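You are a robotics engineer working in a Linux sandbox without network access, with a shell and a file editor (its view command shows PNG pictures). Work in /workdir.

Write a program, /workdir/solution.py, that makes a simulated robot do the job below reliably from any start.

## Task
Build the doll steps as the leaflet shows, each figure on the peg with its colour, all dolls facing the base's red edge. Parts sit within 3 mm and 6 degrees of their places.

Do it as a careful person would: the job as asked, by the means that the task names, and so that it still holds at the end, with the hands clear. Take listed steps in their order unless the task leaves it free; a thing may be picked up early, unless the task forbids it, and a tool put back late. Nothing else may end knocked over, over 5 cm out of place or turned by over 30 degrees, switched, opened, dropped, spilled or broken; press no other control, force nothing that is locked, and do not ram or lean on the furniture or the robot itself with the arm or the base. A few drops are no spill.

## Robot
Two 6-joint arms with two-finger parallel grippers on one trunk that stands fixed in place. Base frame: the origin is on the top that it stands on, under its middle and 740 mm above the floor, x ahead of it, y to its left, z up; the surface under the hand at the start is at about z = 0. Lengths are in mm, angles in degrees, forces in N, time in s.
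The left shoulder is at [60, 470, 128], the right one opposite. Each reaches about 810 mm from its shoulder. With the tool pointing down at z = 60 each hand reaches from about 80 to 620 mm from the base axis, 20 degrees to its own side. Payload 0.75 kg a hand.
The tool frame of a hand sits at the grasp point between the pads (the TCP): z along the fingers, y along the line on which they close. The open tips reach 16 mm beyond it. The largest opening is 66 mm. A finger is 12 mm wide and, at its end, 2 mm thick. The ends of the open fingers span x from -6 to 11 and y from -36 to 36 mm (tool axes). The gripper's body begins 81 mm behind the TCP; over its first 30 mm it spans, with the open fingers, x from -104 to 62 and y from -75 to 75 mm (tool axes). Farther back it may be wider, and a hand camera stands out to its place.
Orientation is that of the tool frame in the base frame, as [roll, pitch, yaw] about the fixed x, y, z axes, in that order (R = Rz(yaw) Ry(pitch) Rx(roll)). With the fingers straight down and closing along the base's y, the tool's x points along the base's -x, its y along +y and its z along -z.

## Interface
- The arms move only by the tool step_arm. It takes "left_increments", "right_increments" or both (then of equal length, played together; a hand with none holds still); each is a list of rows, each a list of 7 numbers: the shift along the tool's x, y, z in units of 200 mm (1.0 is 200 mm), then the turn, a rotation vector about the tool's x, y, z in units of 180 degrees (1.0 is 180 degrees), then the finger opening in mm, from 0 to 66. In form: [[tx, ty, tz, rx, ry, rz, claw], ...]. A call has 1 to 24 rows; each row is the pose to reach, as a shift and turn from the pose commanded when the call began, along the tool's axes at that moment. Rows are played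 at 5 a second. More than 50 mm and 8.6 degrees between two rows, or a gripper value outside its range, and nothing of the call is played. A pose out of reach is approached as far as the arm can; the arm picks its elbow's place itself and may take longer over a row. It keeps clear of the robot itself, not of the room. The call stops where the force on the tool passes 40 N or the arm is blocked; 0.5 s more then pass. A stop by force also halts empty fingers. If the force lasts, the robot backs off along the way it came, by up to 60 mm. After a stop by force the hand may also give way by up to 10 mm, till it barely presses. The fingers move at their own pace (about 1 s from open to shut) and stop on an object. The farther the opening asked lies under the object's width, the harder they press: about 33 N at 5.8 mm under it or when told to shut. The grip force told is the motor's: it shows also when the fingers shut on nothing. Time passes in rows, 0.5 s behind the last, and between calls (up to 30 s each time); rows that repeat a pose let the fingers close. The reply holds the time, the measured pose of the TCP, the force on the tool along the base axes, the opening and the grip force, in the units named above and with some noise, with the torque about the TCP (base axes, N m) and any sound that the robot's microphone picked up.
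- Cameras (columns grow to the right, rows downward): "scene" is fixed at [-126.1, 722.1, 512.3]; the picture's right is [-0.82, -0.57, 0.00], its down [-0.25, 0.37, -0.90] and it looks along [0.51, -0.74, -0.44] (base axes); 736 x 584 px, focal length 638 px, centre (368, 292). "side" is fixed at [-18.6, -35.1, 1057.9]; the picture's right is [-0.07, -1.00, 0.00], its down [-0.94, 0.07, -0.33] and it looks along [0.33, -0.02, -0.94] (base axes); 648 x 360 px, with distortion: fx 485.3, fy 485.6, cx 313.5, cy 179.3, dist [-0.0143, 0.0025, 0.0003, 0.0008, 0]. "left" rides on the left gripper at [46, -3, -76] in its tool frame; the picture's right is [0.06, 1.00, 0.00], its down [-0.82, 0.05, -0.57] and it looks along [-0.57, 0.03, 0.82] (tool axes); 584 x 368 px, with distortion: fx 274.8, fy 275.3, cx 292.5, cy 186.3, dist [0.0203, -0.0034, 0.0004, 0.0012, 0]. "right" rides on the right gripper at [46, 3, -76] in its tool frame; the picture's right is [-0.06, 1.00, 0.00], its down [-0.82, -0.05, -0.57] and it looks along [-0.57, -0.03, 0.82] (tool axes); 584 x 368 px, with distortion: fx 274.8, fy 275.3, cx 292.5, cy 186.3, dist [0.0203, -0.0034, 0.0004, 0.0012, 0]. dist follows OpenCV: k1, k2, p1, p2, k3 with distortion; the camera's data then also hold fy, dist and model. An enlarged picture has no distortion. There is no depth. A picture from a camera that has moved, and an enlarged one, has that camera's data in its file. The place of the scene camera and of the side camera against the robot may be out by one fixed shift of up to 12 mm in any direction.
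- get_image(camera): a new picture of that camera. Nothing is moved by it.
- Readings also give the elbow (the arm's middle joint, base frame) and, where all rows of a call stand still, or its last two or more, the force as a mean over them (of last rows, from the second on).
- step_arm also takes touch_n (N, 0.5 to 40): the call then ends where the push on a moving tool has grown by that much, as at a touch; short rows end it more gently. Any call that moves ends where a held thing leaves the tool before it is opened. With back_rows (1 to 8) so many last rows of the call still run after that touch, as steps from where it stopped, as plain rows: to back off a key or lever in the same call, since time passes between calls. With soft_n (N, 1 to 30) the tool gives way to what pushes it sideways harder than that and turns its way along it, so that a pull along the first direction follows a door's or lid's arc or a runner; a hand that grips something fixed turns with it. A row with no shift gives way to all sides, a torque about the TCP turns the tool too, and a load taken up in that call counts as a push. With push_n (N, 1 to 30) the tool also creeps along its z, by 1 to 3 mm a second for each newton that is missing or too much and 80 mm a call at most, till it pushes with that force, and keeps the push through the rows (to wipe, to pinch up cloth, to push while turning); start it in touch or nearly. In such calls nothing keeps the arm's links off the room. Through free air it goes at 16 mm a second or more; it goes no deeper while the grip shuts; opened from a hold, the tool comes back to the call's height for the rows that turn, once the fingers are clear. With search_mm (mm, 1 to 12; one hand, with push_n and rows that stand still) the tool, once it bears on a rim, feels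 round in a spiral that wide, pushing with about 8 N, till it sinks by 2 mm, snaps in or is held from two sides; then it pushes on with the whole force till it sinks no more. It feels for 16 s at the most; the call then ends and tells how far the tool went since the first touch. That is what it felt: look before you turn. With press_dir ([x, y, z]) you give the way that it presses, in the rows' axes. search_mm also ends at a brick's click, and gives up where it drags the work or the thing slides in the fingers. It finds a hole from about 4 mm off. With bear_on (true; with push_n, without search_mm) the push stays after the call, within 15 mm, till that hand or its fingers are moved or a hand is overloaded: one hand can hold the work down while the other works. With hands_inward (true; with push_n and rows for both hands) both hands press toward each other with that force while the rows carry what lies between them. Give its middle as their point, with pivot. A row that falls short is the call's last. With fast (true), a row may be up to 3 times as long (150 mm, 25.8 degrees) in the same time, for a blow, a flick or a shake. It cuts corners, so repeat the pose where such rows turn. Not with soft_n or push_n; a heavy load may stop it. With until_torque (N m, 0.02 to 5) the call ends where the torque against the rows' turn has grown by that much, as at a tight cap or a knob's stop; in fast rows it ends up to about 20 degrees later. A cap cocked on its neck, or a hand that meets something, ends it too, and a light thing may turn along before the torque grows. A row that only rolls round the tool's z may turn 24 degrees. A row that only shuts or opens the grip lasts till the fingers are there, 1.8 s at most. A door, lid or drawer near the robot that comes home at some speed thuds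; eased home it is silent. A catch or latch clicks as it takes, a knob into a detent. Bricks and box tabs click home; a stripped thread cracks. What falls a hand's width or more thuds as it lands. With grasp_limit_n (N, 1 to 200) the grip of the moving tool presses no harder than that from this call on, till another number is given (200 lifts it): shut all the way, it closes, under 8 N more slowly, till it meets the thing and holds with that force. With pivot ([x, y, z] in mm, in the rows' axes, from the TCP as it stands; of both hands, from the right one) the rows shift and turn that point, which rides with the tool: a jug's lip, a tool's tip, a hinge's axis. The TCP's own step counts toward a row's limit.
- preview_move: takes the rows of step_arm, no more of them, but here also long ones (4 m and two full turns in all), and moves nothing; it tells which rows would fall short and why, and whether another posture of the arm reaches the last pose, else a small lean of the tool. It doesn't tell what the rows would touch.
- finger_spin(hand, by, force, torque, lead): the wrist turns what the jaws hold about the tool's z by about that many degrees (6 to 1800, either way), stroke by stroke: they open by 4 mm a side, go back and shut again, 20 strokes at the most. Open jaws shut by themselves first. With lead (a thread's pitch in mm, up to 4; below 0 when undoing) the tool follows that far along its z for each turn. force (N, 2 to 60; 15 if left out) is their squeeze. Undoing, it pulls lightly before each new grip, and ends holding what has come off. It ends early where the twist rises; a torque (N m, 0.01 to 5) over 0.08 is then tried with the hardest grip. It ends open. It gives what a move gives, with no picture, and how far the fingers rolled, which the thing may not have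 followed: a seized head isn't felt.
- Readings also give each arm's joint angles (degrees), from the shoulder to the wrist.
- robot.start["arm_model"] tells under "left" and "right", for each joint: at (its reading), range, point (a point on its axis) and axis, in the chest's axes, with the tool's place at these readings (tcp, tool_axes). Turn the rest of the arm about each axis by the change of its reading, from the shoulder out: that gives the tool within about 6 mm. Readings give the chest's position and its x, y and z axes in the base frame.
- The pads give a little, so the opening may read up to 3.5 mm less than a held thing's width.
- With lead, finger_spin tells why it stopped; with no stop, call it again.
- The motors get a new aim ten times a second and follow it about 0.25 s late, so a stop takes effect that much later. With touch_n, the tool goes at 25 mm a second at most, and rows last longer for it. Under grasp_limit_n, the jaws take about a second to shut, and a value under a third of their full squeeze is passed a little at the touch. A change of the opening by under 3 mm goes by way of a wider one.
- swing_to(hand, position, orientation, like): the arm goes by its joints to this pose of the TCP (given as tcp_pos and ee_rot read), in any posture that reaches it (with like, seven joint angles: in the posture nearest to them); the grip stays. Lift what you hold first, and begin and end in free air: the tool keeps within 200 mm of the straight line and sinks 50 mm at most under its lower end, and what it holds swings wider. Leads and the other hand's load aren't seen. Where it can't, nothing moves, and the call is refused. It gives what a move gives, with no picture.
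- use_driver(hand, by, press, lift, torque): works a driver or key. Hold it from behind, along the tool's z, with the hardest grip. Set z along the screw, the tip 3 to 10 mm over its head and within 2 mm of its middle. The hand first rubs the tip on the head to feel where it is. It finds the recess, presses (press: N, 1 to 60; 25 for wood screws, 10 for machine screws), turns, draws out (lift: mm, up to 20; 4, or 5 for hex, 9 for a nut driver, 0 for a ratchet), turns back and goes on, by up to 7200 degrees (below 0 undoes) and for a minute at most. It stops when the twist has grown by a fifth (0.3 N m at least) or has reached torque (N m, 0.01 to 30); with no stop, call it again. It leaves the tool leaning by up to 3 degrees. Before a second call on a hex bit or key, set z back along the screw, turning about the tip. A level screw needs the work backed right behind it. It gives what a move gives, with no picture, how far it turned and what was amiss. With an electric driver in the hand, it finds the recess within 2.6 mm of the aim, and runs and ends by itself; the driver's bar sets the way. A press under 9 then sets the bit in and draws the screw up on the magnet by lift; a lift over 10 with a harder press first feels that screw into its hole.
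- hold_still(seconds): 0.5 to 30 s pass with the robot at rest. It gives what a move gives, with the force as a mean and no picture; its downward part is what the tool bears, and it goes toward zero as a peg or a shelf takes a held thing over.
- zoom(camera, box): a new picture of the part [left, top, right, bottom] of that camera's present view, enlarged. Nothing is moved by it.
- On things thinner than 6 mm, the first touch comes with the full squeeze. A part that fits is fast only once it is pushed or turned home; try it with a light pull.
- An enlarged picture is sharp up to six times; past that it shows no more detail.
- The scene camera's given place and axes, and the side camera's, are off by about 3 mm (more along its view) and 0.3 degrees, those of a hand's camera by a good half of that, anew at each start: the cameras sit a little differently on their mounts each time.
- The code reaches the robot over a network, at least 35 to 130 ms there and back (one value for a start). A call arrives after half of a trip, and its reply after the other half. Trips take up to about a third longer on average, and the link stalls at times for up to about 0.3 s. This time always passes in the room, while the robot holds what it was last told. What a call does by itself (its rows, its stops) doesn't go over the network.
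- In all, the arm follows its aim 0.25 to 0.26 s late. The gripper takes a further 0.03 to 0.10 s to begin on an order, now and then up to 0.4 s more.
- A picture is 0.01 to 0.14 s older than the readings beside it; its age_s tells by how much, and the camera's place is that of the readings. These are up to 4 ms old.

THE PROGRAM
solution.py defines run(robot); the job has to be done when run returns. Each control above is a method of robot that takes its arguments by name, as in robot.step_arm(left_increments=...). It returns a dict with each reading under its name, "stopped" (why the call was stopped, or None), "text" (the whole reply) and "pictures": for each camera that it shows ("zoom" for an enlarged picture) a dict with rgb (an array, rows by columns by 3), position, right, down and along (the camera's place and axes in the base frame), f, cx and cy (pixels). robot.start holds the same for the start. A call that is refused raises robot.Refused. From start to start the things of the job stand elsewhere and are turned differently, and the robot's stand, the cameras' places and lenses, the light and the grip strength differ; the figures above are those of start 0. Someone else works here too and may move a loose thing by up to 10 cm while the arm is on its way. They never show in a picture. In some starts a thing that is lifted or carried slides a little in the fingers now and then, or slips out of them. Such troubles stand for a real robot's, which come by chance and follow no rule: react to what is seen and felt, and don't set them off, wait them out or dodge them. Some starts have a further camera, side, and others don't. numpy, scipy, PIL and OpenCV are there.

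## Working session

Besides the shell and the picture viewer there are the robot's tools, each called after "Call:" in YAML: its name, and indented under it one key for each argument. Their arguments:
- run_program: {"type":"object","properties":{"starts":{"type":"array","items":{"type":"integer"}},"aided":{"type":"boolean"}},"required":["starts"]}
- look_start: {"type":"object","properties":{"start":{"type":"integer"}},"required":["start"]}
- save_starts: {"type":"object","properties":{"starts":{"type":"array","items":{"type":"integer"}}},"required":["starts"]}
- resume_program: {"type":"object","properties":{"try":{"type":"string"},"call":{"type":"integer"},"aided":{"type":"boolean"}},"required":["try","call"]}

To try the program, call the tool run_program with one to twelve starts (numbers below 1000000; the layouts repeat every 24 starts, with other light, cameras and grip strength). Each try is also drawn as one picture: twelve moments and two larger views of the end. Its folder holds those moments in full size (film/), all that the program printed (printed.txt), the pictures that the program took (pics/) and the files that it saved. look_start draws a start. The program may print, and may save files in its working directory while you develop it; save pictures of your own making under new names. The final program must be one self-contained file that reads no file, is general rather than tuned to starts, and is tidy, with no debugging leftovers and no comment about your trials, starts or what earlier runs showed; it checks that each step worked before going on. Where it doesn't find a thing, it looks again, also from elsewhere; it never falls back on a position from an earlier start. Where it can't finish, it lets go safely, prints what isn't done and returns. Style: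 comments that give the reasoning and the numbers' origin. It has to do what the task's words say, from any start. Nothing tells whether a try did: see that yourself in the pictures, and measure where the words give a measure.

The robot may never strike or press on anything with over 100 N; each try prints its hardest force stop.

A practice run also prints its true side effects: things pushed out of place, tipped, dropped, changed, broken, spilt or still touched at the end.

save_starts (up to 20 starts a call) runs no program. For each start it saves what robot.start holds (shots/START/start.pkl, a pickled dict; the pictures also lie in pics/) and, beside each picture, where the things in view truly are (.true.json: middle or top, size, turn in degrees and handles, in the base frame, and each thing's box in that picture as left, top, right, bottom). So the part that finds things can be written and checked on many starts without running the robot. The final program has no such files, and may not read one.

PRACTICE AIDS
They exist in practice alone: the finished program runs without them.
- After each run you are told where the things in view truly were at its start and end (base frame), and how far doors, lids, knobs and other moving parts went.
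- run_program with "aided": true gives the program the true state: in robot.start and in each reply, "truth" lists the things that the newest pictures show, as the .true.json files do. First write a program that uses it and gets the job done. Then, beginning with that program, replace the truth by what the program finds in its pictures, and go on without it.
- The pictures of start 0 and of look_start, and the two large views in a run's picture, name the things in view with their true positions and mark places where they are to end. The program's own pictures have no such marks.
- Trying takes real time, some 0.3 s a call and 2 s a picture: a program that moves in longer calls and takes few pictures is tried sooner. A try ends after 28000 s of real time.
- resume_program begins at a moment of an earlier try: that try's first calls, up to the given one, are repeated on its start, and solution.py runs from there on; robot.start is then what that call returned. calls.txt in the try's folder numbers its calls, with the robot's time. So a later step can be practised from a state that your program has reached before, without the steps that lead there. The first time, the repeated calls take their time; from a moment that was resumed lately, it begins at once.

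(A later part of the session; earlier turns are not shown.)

View /workdir/view/a.png

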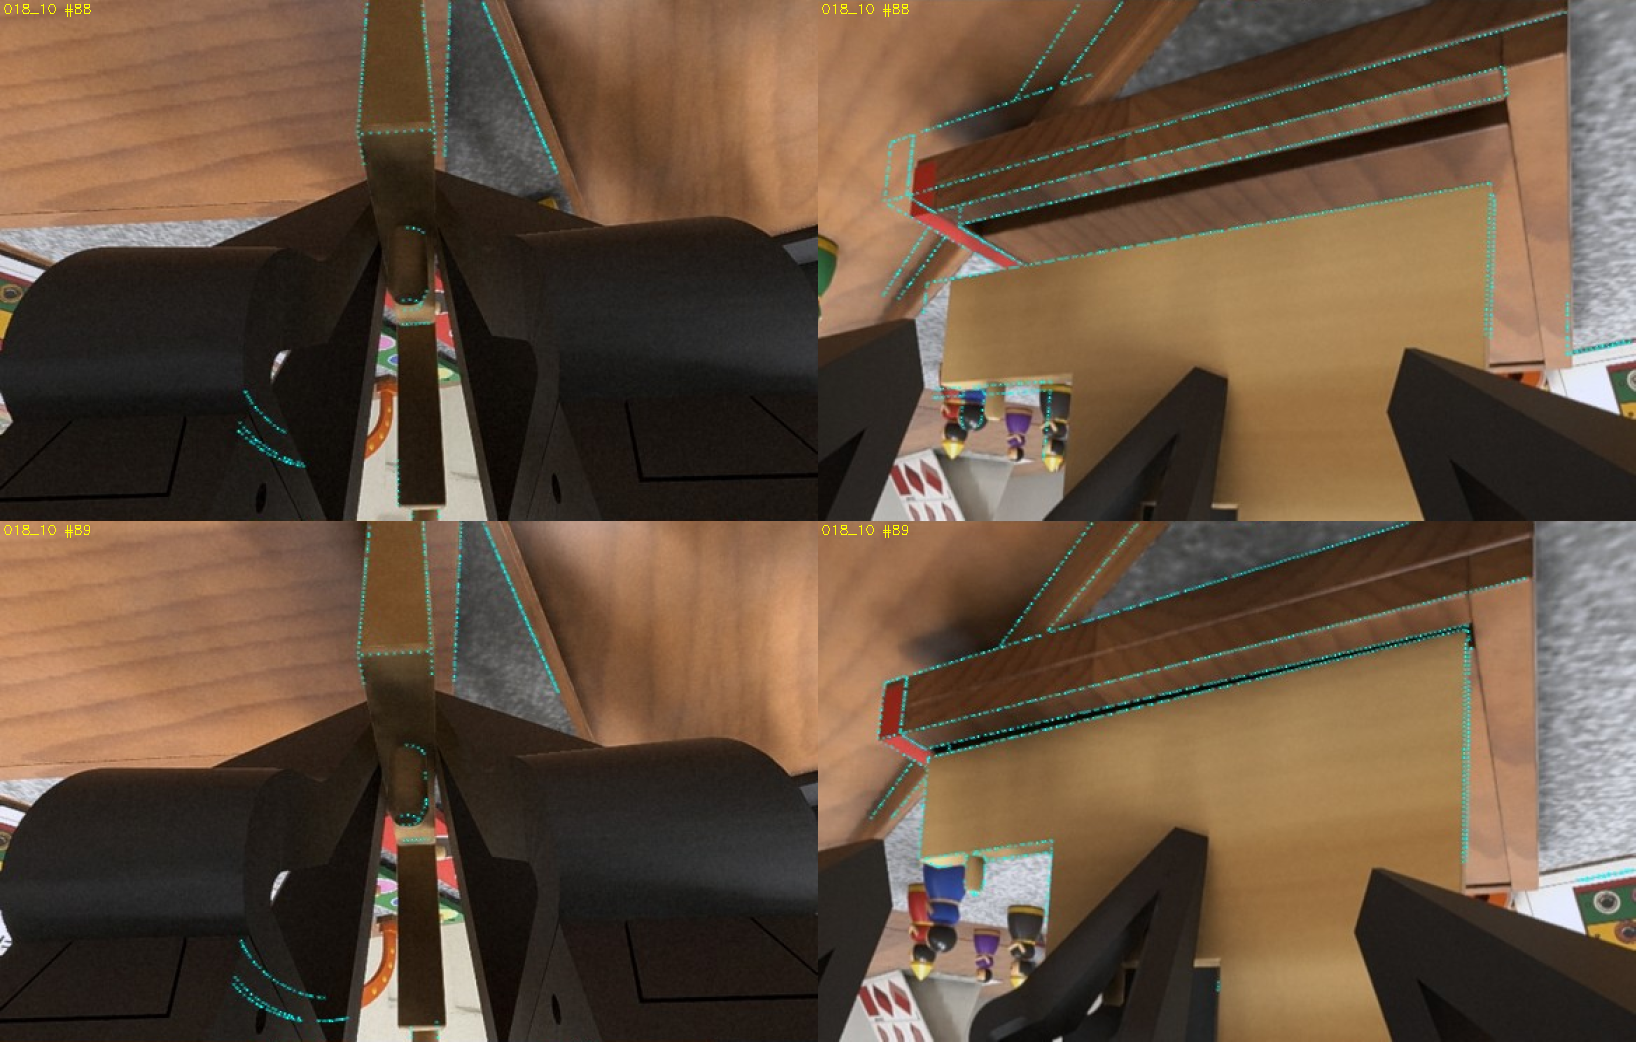

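```bash
cd /workdir; wc -l src/*; cat src/a_math.py src/b_shape.py src/c_arm.py
```

```text
      0 src/__pycache__
      1 src/_doc.txt
    100 src/a_math.py
    197 src/b_shape.py
    204 src/c_arm.py
    230 src/d_sight.py
    116 src/e_parts.py
    131 src/f_eyes.py
    209 src/f_find.py
    255 src/g_bench.py
    191 src/i_hands.py
    214 src/j_search.py
    220 src/k_plan.py
    262 src/l_job.py
   2330 total
from collections import namedtuple
from contextlib import suppress
from copy import copy
from functools import cache, cached_property
from itertools import product

import cv2
import numpy as np
from scipy.linalg import block_diag
from scipy.ndimage import (distance_transform_edt, gaussian_filter, gaussian_filter1d, map_coordinates,
                           minimum_filter)
from scipy.optimize import least_squares
from scipy.spatial.distance import cdist
from scipy.spatial.transform import Rotation

cv2.setNumThreads(1)
import sys; TRACE = lambda *a: sys.modules["dev"].trace(*a) if "dev" in sys.modules else None

# --------------------------------------------------------------------------------------
# Poses: 4 x 4 matrices, lengths in mm, angles in radians (DEG converts).
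# --------------------------------------------------------------------------------------
DEG = np.pi / 180


def rot_x(a):
    c, s = np.cos(a), np.sin(a)
    return np.array([[1.0, 0, 0], [0, c, -s], [0, s, c]])


def rot_y(a):
    c, s = np.cos(a), np.sin(a)
    return np.array([[c, 0, s], [0, 1.0, 0], [-s, 0, c]])


def rot_z(a):
    c, s = np.cos(a), np.sin(a)
    return np.array([[c, -s, 0], [s, c, 0], [0, 0, 1.0]])


def pose(R=None, p=(0, 0, 0)):
    T = np.eye(4)
    if R is not None:
        T[:3, :3] = R
    T[:3, 3] = p
    return T


def shift(x=0.0, y=0.0, z=0.0):
    return pose(None, (x, y, z))


def flat(x, y, z, yaw):
    """The pose of something that stands level."""
    return pose(rot_z(yaw), (x, y, z))


def inv(T):
    return pose(T[:3, :3].T, -T[:3, :3].T @ T[:3, 3])


def apply(T, points):
    return np.asarray(points, float) @ T[:3, :3].T + T[:3, 3]


def small(x):
    """Six numbers (shift, rotation vector) as a pose."""
    return pose(cv2.Rodrigues(np.array(x[3:6], float))[0], x[:3])


def six(T):
    """The inverse of small()."""
    return np.r_[T[:3, 3], Rotation.from_matrix(T[:3, :3]).as_rotvec()]


def between(A, B, share):
    """The pose at that share of the straight way from A to B."""
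    return A @ small(six(inv(A) @ B) * share)


def gap(A, B):
    """How far two poses lie apart, as (mm, degrees)."""
    x = six(inv(A) @ B)
    return np.linalg.norm(x[:3]), np.linalg.norm(x[3:]) / DEG


def yaw_of(T):
    return np.arctan2(T[1, 0] - T[0, 1], T[0, 0] + T[1, 1])


def wrap(a):
    return (a + np.pi) % (2 * np.pi) - np.pi


def unit(v):
    return v / (np.linalg.norm(v, axis=-1, keepdims=True) + 1e-12)


def spread(mm, degrees):
    """Six standard deviations, for shifts along and turns about x, y and z."""
    return np.r_[np.broadcast_to(mm, 3), np.broadcast_to(degrees, 3) * DEG].astype(float)
from a_math import *

# --------------------------------------------------------------------------------------
# Shapes: unions of boxes and upright cone sections. One model serves to predict the edges
# that a camera sees, to tell what hides what, and to keep the hands clear.
# --------------------------------------------------------------------------------------
(NOTHING, WOOD, PALE, FELT, RED, GREEN, YELLOW, ORANGE, WHITE, PINK, BLUE, PURPLE, BLACK, GREY,
 SKIN, BROWN, PEG, HEAD, HOLE, LEAF) = range(20)


class Shape:
    def __init__(self):
        self.boxes, self.cones = [], []

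    def box(self, paint, xs, ys, zs, frame=np.eye(4)):
        ends = np.array([xs, ys, zs], float)
        self.boxes.append((paint, frame @ shift(*ends.mean(1)), abs(ends[:, 1] - ends[:, 0]) / 2))
        return self

    def lathe(self, x, y, profile):
        """A turned solid. Each (z, radius, paint) begins a section that ends at the next."""
        for (z0, r0, paint), (z1, r1, _) in zip(profile, profile[1:]):
            if z1 > z0:
                self.cones.append((paint, x, y, z0, z1, r0, r1))
        return self

    def disc(self, paint, x, y, z0, z1, radius):
        return self.lathe(x, y, [(z0, radius, paint), (z1, radius, paint)])

    def done(self, vague=(0, 0)):
        """Tabulates the solids, and points 1 mm apart along all their edges.

        Between the vague heights, the real edges are not like the model's.
        """
        self.vague = vague
        self.paint = np.array([b[0] for b in self.boxes] + [c[0] for c in self.cones], int)
        self.R = np.array([b[1][:3, :3] for b in self.boxes]).reshape(-1, 3, 3)
        self.middle = np.array([b[1][:3, 3] for b in self.boxes]).reshape(-1, 3)
        self.half = np.array([b[2] for b in self.boxes]).reshape(-1, 3)
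        self.cone = np.array([c[1:] for c in self.cones], float).reshape(-1, 6).T
        points, along = [], []
        for _, T, half in self.boxes:
            for axis in range(3):
                n = int(2 * half[axis] + 0.63)
                for a, b in ((1, 1), (1, -1), (-1, 1), (-1, -1)):
                    p = np.tile(np.roll([0, a, b], axis) * half, (n, 1))
                    p[:, axis] = ((np.arange(n) + 0.5) / n * 2 - 1) * half[axis]
                    points.append(apply(T, p))
                    along.append(np.tile(T[:3, axis], (n, 1)))
        rims = {(x, y, z, r) for _, x, y, z0, z1, r0, r1 in self.cones for z, r in ((z0, r0), (z1, r1))}
        for x, y, z, r in sorted(rims):
            a = np.linspace(0, 2 * np.pi, int(6.3 * r + 0.63), endpoint=False)
            points.append(np.c_[x + r * np.cos(a), y + r * np.sin(a), np.full(len(a), z)])
            along.append(np.c_[-np.sin(a), np.cos(a), 0 * a])
        self.points, self.along = np.vstack(points), np.vstack(along)
        self.lo, self.hi = self.points.min(0), self.points.max(0)
        self.centre, self.radius = (self.lo + self.hi) / 2, np.linalg.norm(self.hi - self.lo) / 2
        return self

    @cached_property
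    def skin(self):
        """Random points on the surface, with their paints and normals, as seen from all round."""
        rng, found = np.random.default_rng(0), []
        for eye in self.centre + 2000 * unit(rng.normal(size=(40, 3))):
            rays = unit(rng.uniform(self.lo, self.hi, (150, 3)) - eye)
            t, paint, normal = self.cast(eye, rays)
            found.append(np.c_[eye + t[:, None] * rays, paint, normal][np.isfinite(t)])
        found = rng.permutation(np.vstack(found))
        return found[:, :3], found[:, 3].astype(int), found[:, 4:]

    @cached_property
    def balls(self):
        """The surface as small balls (x, y, z, radius), close enough that no doll fits between."""
        points = np.vstack([self.points, self.skin[0]])
        points = points[np.unique(np.floor(points / (11 if self.radius < 50 else 17)), axis=0, return_index=True)[1]]
        return np.c_[points, np.zeros(len(points))]

    def edges(self, eye):
        """Edge points and their directions, with the cones' outlines as seen from the eye."""
        x, y, z0, z1, r0, r1 = self.cone
        points, along = [self.points], [self.along]
        slope = (r1 - r0) / (z1 - z0)
        cosine = (r0 + slope * (eye[2] - z0)) / (np.hypot(eye[0] - x, eye[1] - y) + 1e-9)
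        length = np.hypot(z1 - z0, r1 - r0)
        for i in np.flatnonzero((abs(cosine) < 1) & (length > 0.9)):
            n = int(length[i] + 0.63)
            t = (np.arange(n)[:, None] + 0.5) / n
            for sign in (1, -1):
                a = np.arctan2(eye[1] - y[i], eye[0] - x[i]) + sign * np.arccos(cosine[i])
                p = np.array([x[i] + r0[i] * np.cos(a), y[i] + r0[i] * np.sin(a), z0[i]])
                q = np.array([x[i] + r1[i] * np.cos(a), y[i] + r1[i] * np.sin(a), z1[i]])
                points.append(p + t * (q - p))
                along.append(np.tile((q - p) / length[i], (n, 1)))
        return np.vstack(points), np.vstack(along)

    def cast(self, eye, rays):
        """Where rays from the eye first hit: distance (inf if not), paint, surface normal."""
        hits, rows = [], np.arange(len(rays))
        with np.errstate(divide="ignore", invalid="ignore"):
            if self.boxes:
                o = np.einsum("mji,mj->im", self.R, eye - self.middle)
                d = [rays @ self.R[:, :, k].T + 1e-12 for k in range(3)]
                enter = [(-np.sign(d[k]) * self.half[:, k] - o[k]) / d[k] for k in range(3)]
                leave = [enter[k] + 2 * self.half[:, k] / abs(d[k]) for k in range(3)]
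                t = np.maximum(np.maximum(enter[0], enter[1]), enter[2])
                hits.append(np.where((t > 0) & (t <= np.minimum(np.minimum(leave[0], leave[1]), leave[2])),
                                     t, np.inf))
            if self.cones:
                x, y, z0, z1, r0, r1 = self.cone
                slope = (r1 - r0) / (z1 - z0)
                ox, oy, radius = eye[0] - x, eye[1] - y, r0 + slope * (eye[2] - z0)
                dx, dy, dz = rays[:, :1], rays[:, 1:2], rays[:, 2:] + 1e-12
                a = dx * dx + dy * dy - (slope * dz) ** 2
                b = ox * dx + oy * dy - radius * slope * dz
                wall = (-b - np.sqrt(b * b - a * (ox * ox + oy * oy - radius * radius))) / a
                z = eye[2] + wall * dz
                wall = np.where((z >= z0) & (z <= z1) & (wall > 0), wall, np.inf)
                lid = (np.where(dz < 0, z1, z0) - eye[2]) / dz
                inside = (ox + lid * dx) ** 2 + (oy + lid * dy) ** 2 <= np.where(dz < 0, r1, r0) ** 2
                lid = np.where(inside & (lid > 0), lid, np.inf)
                hits.append(np.minimum(wall, lid))
        hits = np.hstack(hits)
        first = hits.argmin(1)
        t = hits[rows, first]
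        normal = np.zeros((len(rays), 3))
        i = np.flatnonzero(np.isfinite(t) & (first < len(self.boxes)))
        if len(i):
            normal[i] = self.R[first[i], :, np.argmax([e[i, first[i]] for e in enter], 0)]
        i = np.flatnonzero(np.isfinite(t) & (first >= len(self.boxes)))
        if len(i):
            c = first[i] - len(self.boxes)
            out = unit(eye[:2] + t[i, None] * rays[i, :2] - np.c_[x[c], y[c]])
            normal[i] = np.where((lid[i, c] < wall[i, c])[:, None], [0, 0, 1.0], unit(np.c_[out, -slope[c]]))
        normal *= -np.sign(np.sum(normal * rays, 1, keepdims=True))
        return t, np.where(np.isfinite(t), self.paint[first], NOTHING), normal

    def distance(self, points):
        """The distance of each point from the shape, below zero inside it."""
        parts = []
        if self.boxes:
            offset = np.einsum("mji,mj->im", self.R, self.middle)
            d = [abs(points @ self.R[:, :, k].T - offset[k]) - self.half[:, k] for k in range(3)]
            parts.append(np.sqrt(sum(np.maximum(e, 0) ** 2 for e in d))
                         + np.minimum(np.maximum(np.maximum(d[0], d[1]), d[2]), 0))
        if self.cones:
            x, y, z0, z1, r0, r1 = self.cone
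            z = points[:, 2:]
            radius = r0 + (r1 - r0) * np.clip((z - z0) / (z1 - z0), 0, 1)
            dr = np.hypot(points[:, :1] - x, points[:, 1:2] - y) - radius
            dz = np.maximum(z0 - z, z - z1)
            parts.append(np.hypot(np.maximum(dr, 0), np.maximum(dz, 0)) + np.minimum(np.maximum(dr, dz), 0))
        return np.hstack(parts).min(1)


class Body:
    """A shape that rides on its parent; local is its pose in the parent's frame."""

    def __init__(self, name, shape, local, parent=None):
        self.name, self.shape, self.local, self.parent = name, shape, local, parent

    @property
    def T(self):
        return self.local if self.parent is None else self.parent.T @ self.local

    def put(self, T, parent):
        self.local, self.parent = inv(parent.T) @ T, parent

    def rides_on(self, other):
        return self is other or (self.parent is not None and self.parent.rides_on(other))

    def doubt(self, frame, mm, degrees):
        """The square root of a pose covariance, from spreads along and about the frame's axes."""
        T = inv(self.T) @ frame
        R = T[:3, :3]
        return np.block([[R, np.cross(T[:3, 3], R.T).T], [np.zeros((3, 3)), R]]) * spread(mm, degrees)

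    def level_doubt(self, mm, degrees, sink=0.0, lean=0.0):
        """doubt() for a thing that may have slid and turned on what it rests on."""
        return self.doubt(shift(*apply(self.T, self.shape.centre)), (mm, mm, sink), (lean, lean, degrees))


def cast(bodies, eye, rays):
    """Shape.cast over many bodies, with unit rays in the base frame."""
    t, paint, normal = np.full(len(rays), np.inf), np.zeros(len(rays), int), np.zeros((len(rays), 3))
    for body in bodies:
        T = body.T
        R = T[:3, :3]
        o, d = R.T @ (eye - T[:3, 3]), rays @ R + 1e-12
        a, b = (body.shape.lo - 0.5 - o) / d, (body.shape.hi + 0.5 - o) / d
        enter, leave = np.minimum(a, b).max(1), np.maximum(a, b).min(1)
        i = np.flatnonzero((enter < leave) & (leave > 0) & (enter < t))
        if len(i):
            ti, pi, ni = body.shape.cast(o, d[i])
            nearer = ti < t[i]
            i = i[nearer]
            t[i], paint[i], normal[i] = ti[nearer], pi[nearer], ni[nearer] @ R.T
    return t, paint, normal
from b_shape import *

# --------------------------------------------------------------------------------------
# The arms. Link lengths and joint ranges are those of robot.start["arm_model"]; the
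# ranges are drawn in by a few degrees, so that the soft joints never lean on a stop.
# --------------------------------------------------------------------------------------
UPPER, BEND, FORE, HAND = np.hypot(300, 59.55), np.arctan2(59.55, 300), 300.0, 199.7
LOWEST = np.array([-170, -100, 22, -170, 12, -170]) * DEG
HIGHEST = np.array([170, 67, 165, 170, 123, 170]) * DEG
OPEN = 66.0
# What may be wrong between the readings and the camera: six joint zeros, the camera's
# seat, the joints' give under their load (per N m), and the seat of the whole arm.
ARM_SPREAD = np.r_[np.full(6, 3 * DEG), spread(0.4, 0.2), np.array([0, 0.3, 0.5, 1, 1, 1]) * DEG,
                   spread(1.5, 0.2)]
# How far each joint comes to rest from its aim, by friction and sag, and how much more per N m of
# its load: after it has turned toward lower angles, and after it has turned toward higher ones.
LAG = np.array([[[0.11, 0.35, 0.3, 0.16, 0.21, 0.14], [0, 0.205, 0.17, 0.6, 0.3, 0]],
                [[-0.16, -0.15, 0, -0.1, -0.14, -0.19], [0, 0.055, 0, 0.6, 0.3, 0]]]) * DEG
# The hand as balls (x, y, z, radius) in the tool frame; a finger's y counts from its pad.
FINGER = np.array([(x, r, z, r) for z, r, xs in (
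    (14.5, 1.5, (-2, 3, 8)), (8, 2.7, (-3.5, 3, 9.5)), (-1, 4.5, (-4.5, 3, 10.5)), (-13, 6.7, (-6, 12)),
    (-27, 9.5, (-8.5, 14.5)), (-45, 12.5, (-12, 18)), (-65, 12.5, (-9, 15))) for x in xs])
PALM = np.array([(x, y, -91, 17) for x in (-9, 19) for y in (-61, -37, -12, 12, 37, 61)]
                + [(50, 0, -86, 17)] + [(x, 0, -124, 29) for x in (-40, -65, -91)]
                + [(0, 0, z, 42) for z in (-135, -170, -205)], float)
# T is the tool's pose in the part's frame; width is what the shut fingers should read, and they
# come down opened to opening. A round part is first thought of as turned by spin about its axis.
Grasp = namedtuple("Grasp", "cost T width opening spin", defaults=[0.0])


class Trouble(Exception):
    """A step did not go as planned; the caller looks again and tries anew."""


def read_pose(reply, name):
    turn = Rotation.from_euler("xyz", reply[name + "_ee_rot"], degrees=True)
    return pose(turn.as_matrix(), reply[name + "_tcp_pos"])


def hand_balls(width):
    finger = FINGER + [0, width / 2, 0, 0]
    return np.vstack([finger, finger * [1, -1, 1, 1], PALM])


@cache
def guard_shape():
    """Where the robot's own guard stops a hand, as preview_move tells it: by the trunk and the arms' feet."""
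    s = Shape().box(BLACK, (-200, 10), (-300, 300), (0, 1000))
    for y in (-470, 470):
        s.lathe(60, y, [(0, 116, BLACK), (80, 116, BLACK), (111, 56, BLACK)])
    return s.done()


class Arm:
    """One arm. q holds the joints as read and aim the joints as last commanded.

    hand is the tool frame as a Body: where the readings put it once the arm's errors are
    allowed for, corrected by rest, what the latest picture showed beyond that.
    """

    def __init__(self, robot, name):
        self.robot, self.name = robot, name
        self.shoulder = np.array([60, 470.0 if name == "left" else -470.0, 128])
        self.errors, self.rest = np.zeros(len(ARM_SPREAD)), np.eye(4)
        self.way, self.urge = np.zeros(6, int), np.zeros(6)
        self.hand, self.grip = Body(name, None, np.eye(4)), OPEN
        self.held, self.held_width = None, 0.0
        self.take(robot.start)
        self.aim = self.q

    @property
    def grasp(self):
        """How the hand really holds its part, as last measured."""
        return Grasp(0, inv(self.held.local), self.held_width, self.held_width + 12)

    def take(self, reply):
        self.reading = read_pose(reply, self.name)
        self.q = self.joints(self.reading)
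        self.width = reply[self.name + "_grip_width"]
        self.force = np.array(reply[self.name + "_contact_force"])
        self.hand.local = self.tool(self.q)
        return reply

    def links(self, q):
        """The frames of the upper arm at the shoulder, the forearm at the elbow, and the tool."""
        waist = rot_z(q[0])
        upper = pose(waist @ rot_y(q[1] + BEND), self.shoulder)
        fore = pose(waist @ rot_y(q[1] + q[2]), self.shoulder + UPPER * upper[:3, 2])
        R = fore[:3, :3] @ rot_z(q[3]) @ rot_y(q[4]) @ rot_z(q[5])
        return upper, fore, pose(R, fore[:3, 3] + FORE * fore[:3, 2] + HAND * R[:, 2])

    def joints(self, T):
        """The joints that read as this pose, elbow up; out of reach, the arm is stretched."""
        w = T[:3, 3] - HAND * T[:3, 2] - self.shoulder
        bend = np.arccos(np.clip((w @ w - UPPER ** 2 - FORE ** 2) / (2 * UPPER * FORE), -1, 1))
        lean = np.arctan2(np.hypot(w[0], w[1]), w[2]) - np.arctan2(FORE * np.sin(bend), UPPER + FORE * np.cos(bend))
        waist = np.arctan2(w[1], w[0])
        M = (rot_z(waist) @ rot_y(lean + bend)).T @ T[:3, :3]
        return np.array([waist, lean - BEND, bend + BEND, np.arctan2(M[1, 2], M[0, 2]),
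                         np.arccos(np.clip(M[2, 2], -1, 1)), np.arctan2(M[2, 1], -M[2, 0])])

    def load(self, q):
        """The weight's torque on each joint in N m, for links of 0.8, 0.7 and 0.9 kg."""
        upper, fore, tool = self.links(q)
        elbow, wrist = fore[:3, 3], tool[:3, 3] - HAND * tool[:3, 2]
        hand = 0.9 * (tool[:3, :3] @ [-8, 0, 75.0])
        at_elbow = hand + 1.25 * (wrist - elbow)
        at_shoulder = at_elbow + 2.0 * (elbow - self.shoulder)
        pitch = fore[:3, :3] @ rot_z(q[3])[:, 1]
        pairs = ((upper[:, 1], at_shoulder), (fore[:, 1], at_elbow), (fore[:, 2], hand), (pitch, hand),
                 (tool[:, 2], hand))
        return 9.81e-3 * np.array([0] + [axis[1] * m[0] - axis[0] * m[1] for axis, m in pairs])

    def lag(self, q, way=0):
        """Reading less aim, for joints that last turned down (-1), up (1) or are left alone (0)."""
        down, up = LAG[:, 0] + LAG[:, 1] * self.load(q)
        return (down + up) / 2 + way * (up - down) / 2

    def seat(self, errors):
        return shift(*self.shoulder) @ small(errors[18:24]) @ shift(*-self.shoulder)

    def true(self, q, errors):
        """Where the fingers are at these readings, if the arm has these errors."""
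        return self.seat(errors) @ self.links(q + errors[:6] + errors[12:18] * self.load(q))[2]

    def tool(self, q):
        return self.true(q, self.errors) @ self.rest

    def solve(self, T, spare=0.0):
        """The readings that put the fingers at T; None unless each joint has spare degrees left."""
        e = self.errors
        real = self.joints(inv(self.seat(e)) @ T @ inv(self.rest))
        q = real - e[:6]
        if np.any(q < LOWEST - 0.1) or np.any(q > HIGHEST + 0.1) or real[2] < BEND + 5 * DEG:
            return None
        for _ in range(2):
            q = real - e[:6] - e[12:18] * self.load(q)
        return q if np.all((q > LOWEST + spare * DEG) & (q < HIGHEST - spare * DEG)) else None

    def balls(self, q, width):
        """Balls (x, y, z, radius) round the hand, the forearm and the upper arm."""
        upper, fore, _ = self.links(q + self.errors[:6])
        hand = hand_balls(width)
        along = np.array([[0, 0, z] for z in (50, 100, 150, 200, 250, 300)])
        links = np.vstack([apply(fore, along - [0, 0, 50]), apply(upper, along[2:])])
        return np.vstack([np.c_[apply(self.tool(q), hand[:, :3]), hand[:, 3]], np.c_[links, np.full(10, 37)]])

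    def leeway(self, q, width):
        """The hand's room from the guard, which goes by the readings. No touch is at stake, so it counts thrice."""
        hand = hand_balls(width)
        return 3 * np.min(guard_shape().distance(apply(self.links(q)[2], hand[:, :3])) - hand[:, 3])

    def play(self, aims, grip=None):
        """Sends joint aims as rows of poses, each relative to the command before the call."""
        self.grip = self.grip if grip is None else float(np.clip(grip, 0, OPEN))
        steps = []
        for a, b in zip([self.aim, *aims], aims):
            # A row may move 50 mm and turn 8.6 degrees.
            mm, degrees = gap(self.links(a)[2], self.links(b)[2])
            steps += list(np.linspace(a, b, int(max(mm / 46, degrees / 8)) + 2)[1:])
        for first in range(0, len(steps), 24):
            origin, part = inv(self.links(self.aim)[2]), steps[first:first + 24]
            rows = [[*(six(origin @ self.links(q)[2]) / np.repeat([200, np.pi], 3)).tolist(), self.grip]
                    for q in part]
            try:
                reply = self.take(self.robot.step_arm(**{self.name + "_increments": rows}))
            except self.robot.Refused as refusal:
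                raise Trouble(f"a move of the {self.name} arm was refused: {refusal}") from None
            self.aim = part[-1]
            TRACE("play", self, part, reply)
            if reply["stopped"] or np.max(abs(self.q - self.aim - self.lag(self.q))) > 3 * DEG:
                self.sync()
                raise Trouble(f"the {self.name} arm {reply['stopped'] or 'fell short of its aim'}")

    def sync(self):
        """After a stop the robot's command is unknown; a swing to where the arm is sets it anew."""
        self.aim = self.q - self.lag(self.q)
        T = self.links(self.aim)[2]
        try:
            self.take(self.robot.swing_to(
                hand=self.name, position=T[:3, 3].tolist(),
                orientation=Rotation.from_matrix(T[:3, :3]).as_euler("xyz", degrees=True).tolist()))
        except self.robot.Refused as refusal:
            print(f"The {self.name} arm goes on from its readings: {refusal}")

    def follow(self, path, grip=None):
        """Takes the joints through these readings, aiming past each by its lag."""
        aims, self.way, self.urge = [], np.zeros(6, int), np.zeros(6)
        for last, q in zip([self.q, *path], path):
            self.way = np.where(abs(q - last) > 0.01 * DEG, np.sign(q - last), self.way).astype(int)
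            aims.append(q - self.lag(q, self.way))
        self.play(aims, grip)

    def nudge(self, goal, slack):
        """One small correction toward these readings.

        A joint within its slack is aimed at the middle of its friction, so that it sticks.
        One that has not followed the last aim is urged harder.
        """
        off = goal - self.q
        way = (np.sign(off) * (abs(off) > slack)).astype(int)
        self.urge = np.clip(self.urge + 0.6 * off, -DEG, DEG) * (way == self.way) * abs(way)
        self.way = way
        self.play([np.where(way, goal, self.q) - self.lag(goal, way) + self.urge])wc: src/__pycache__: Is a directory
```

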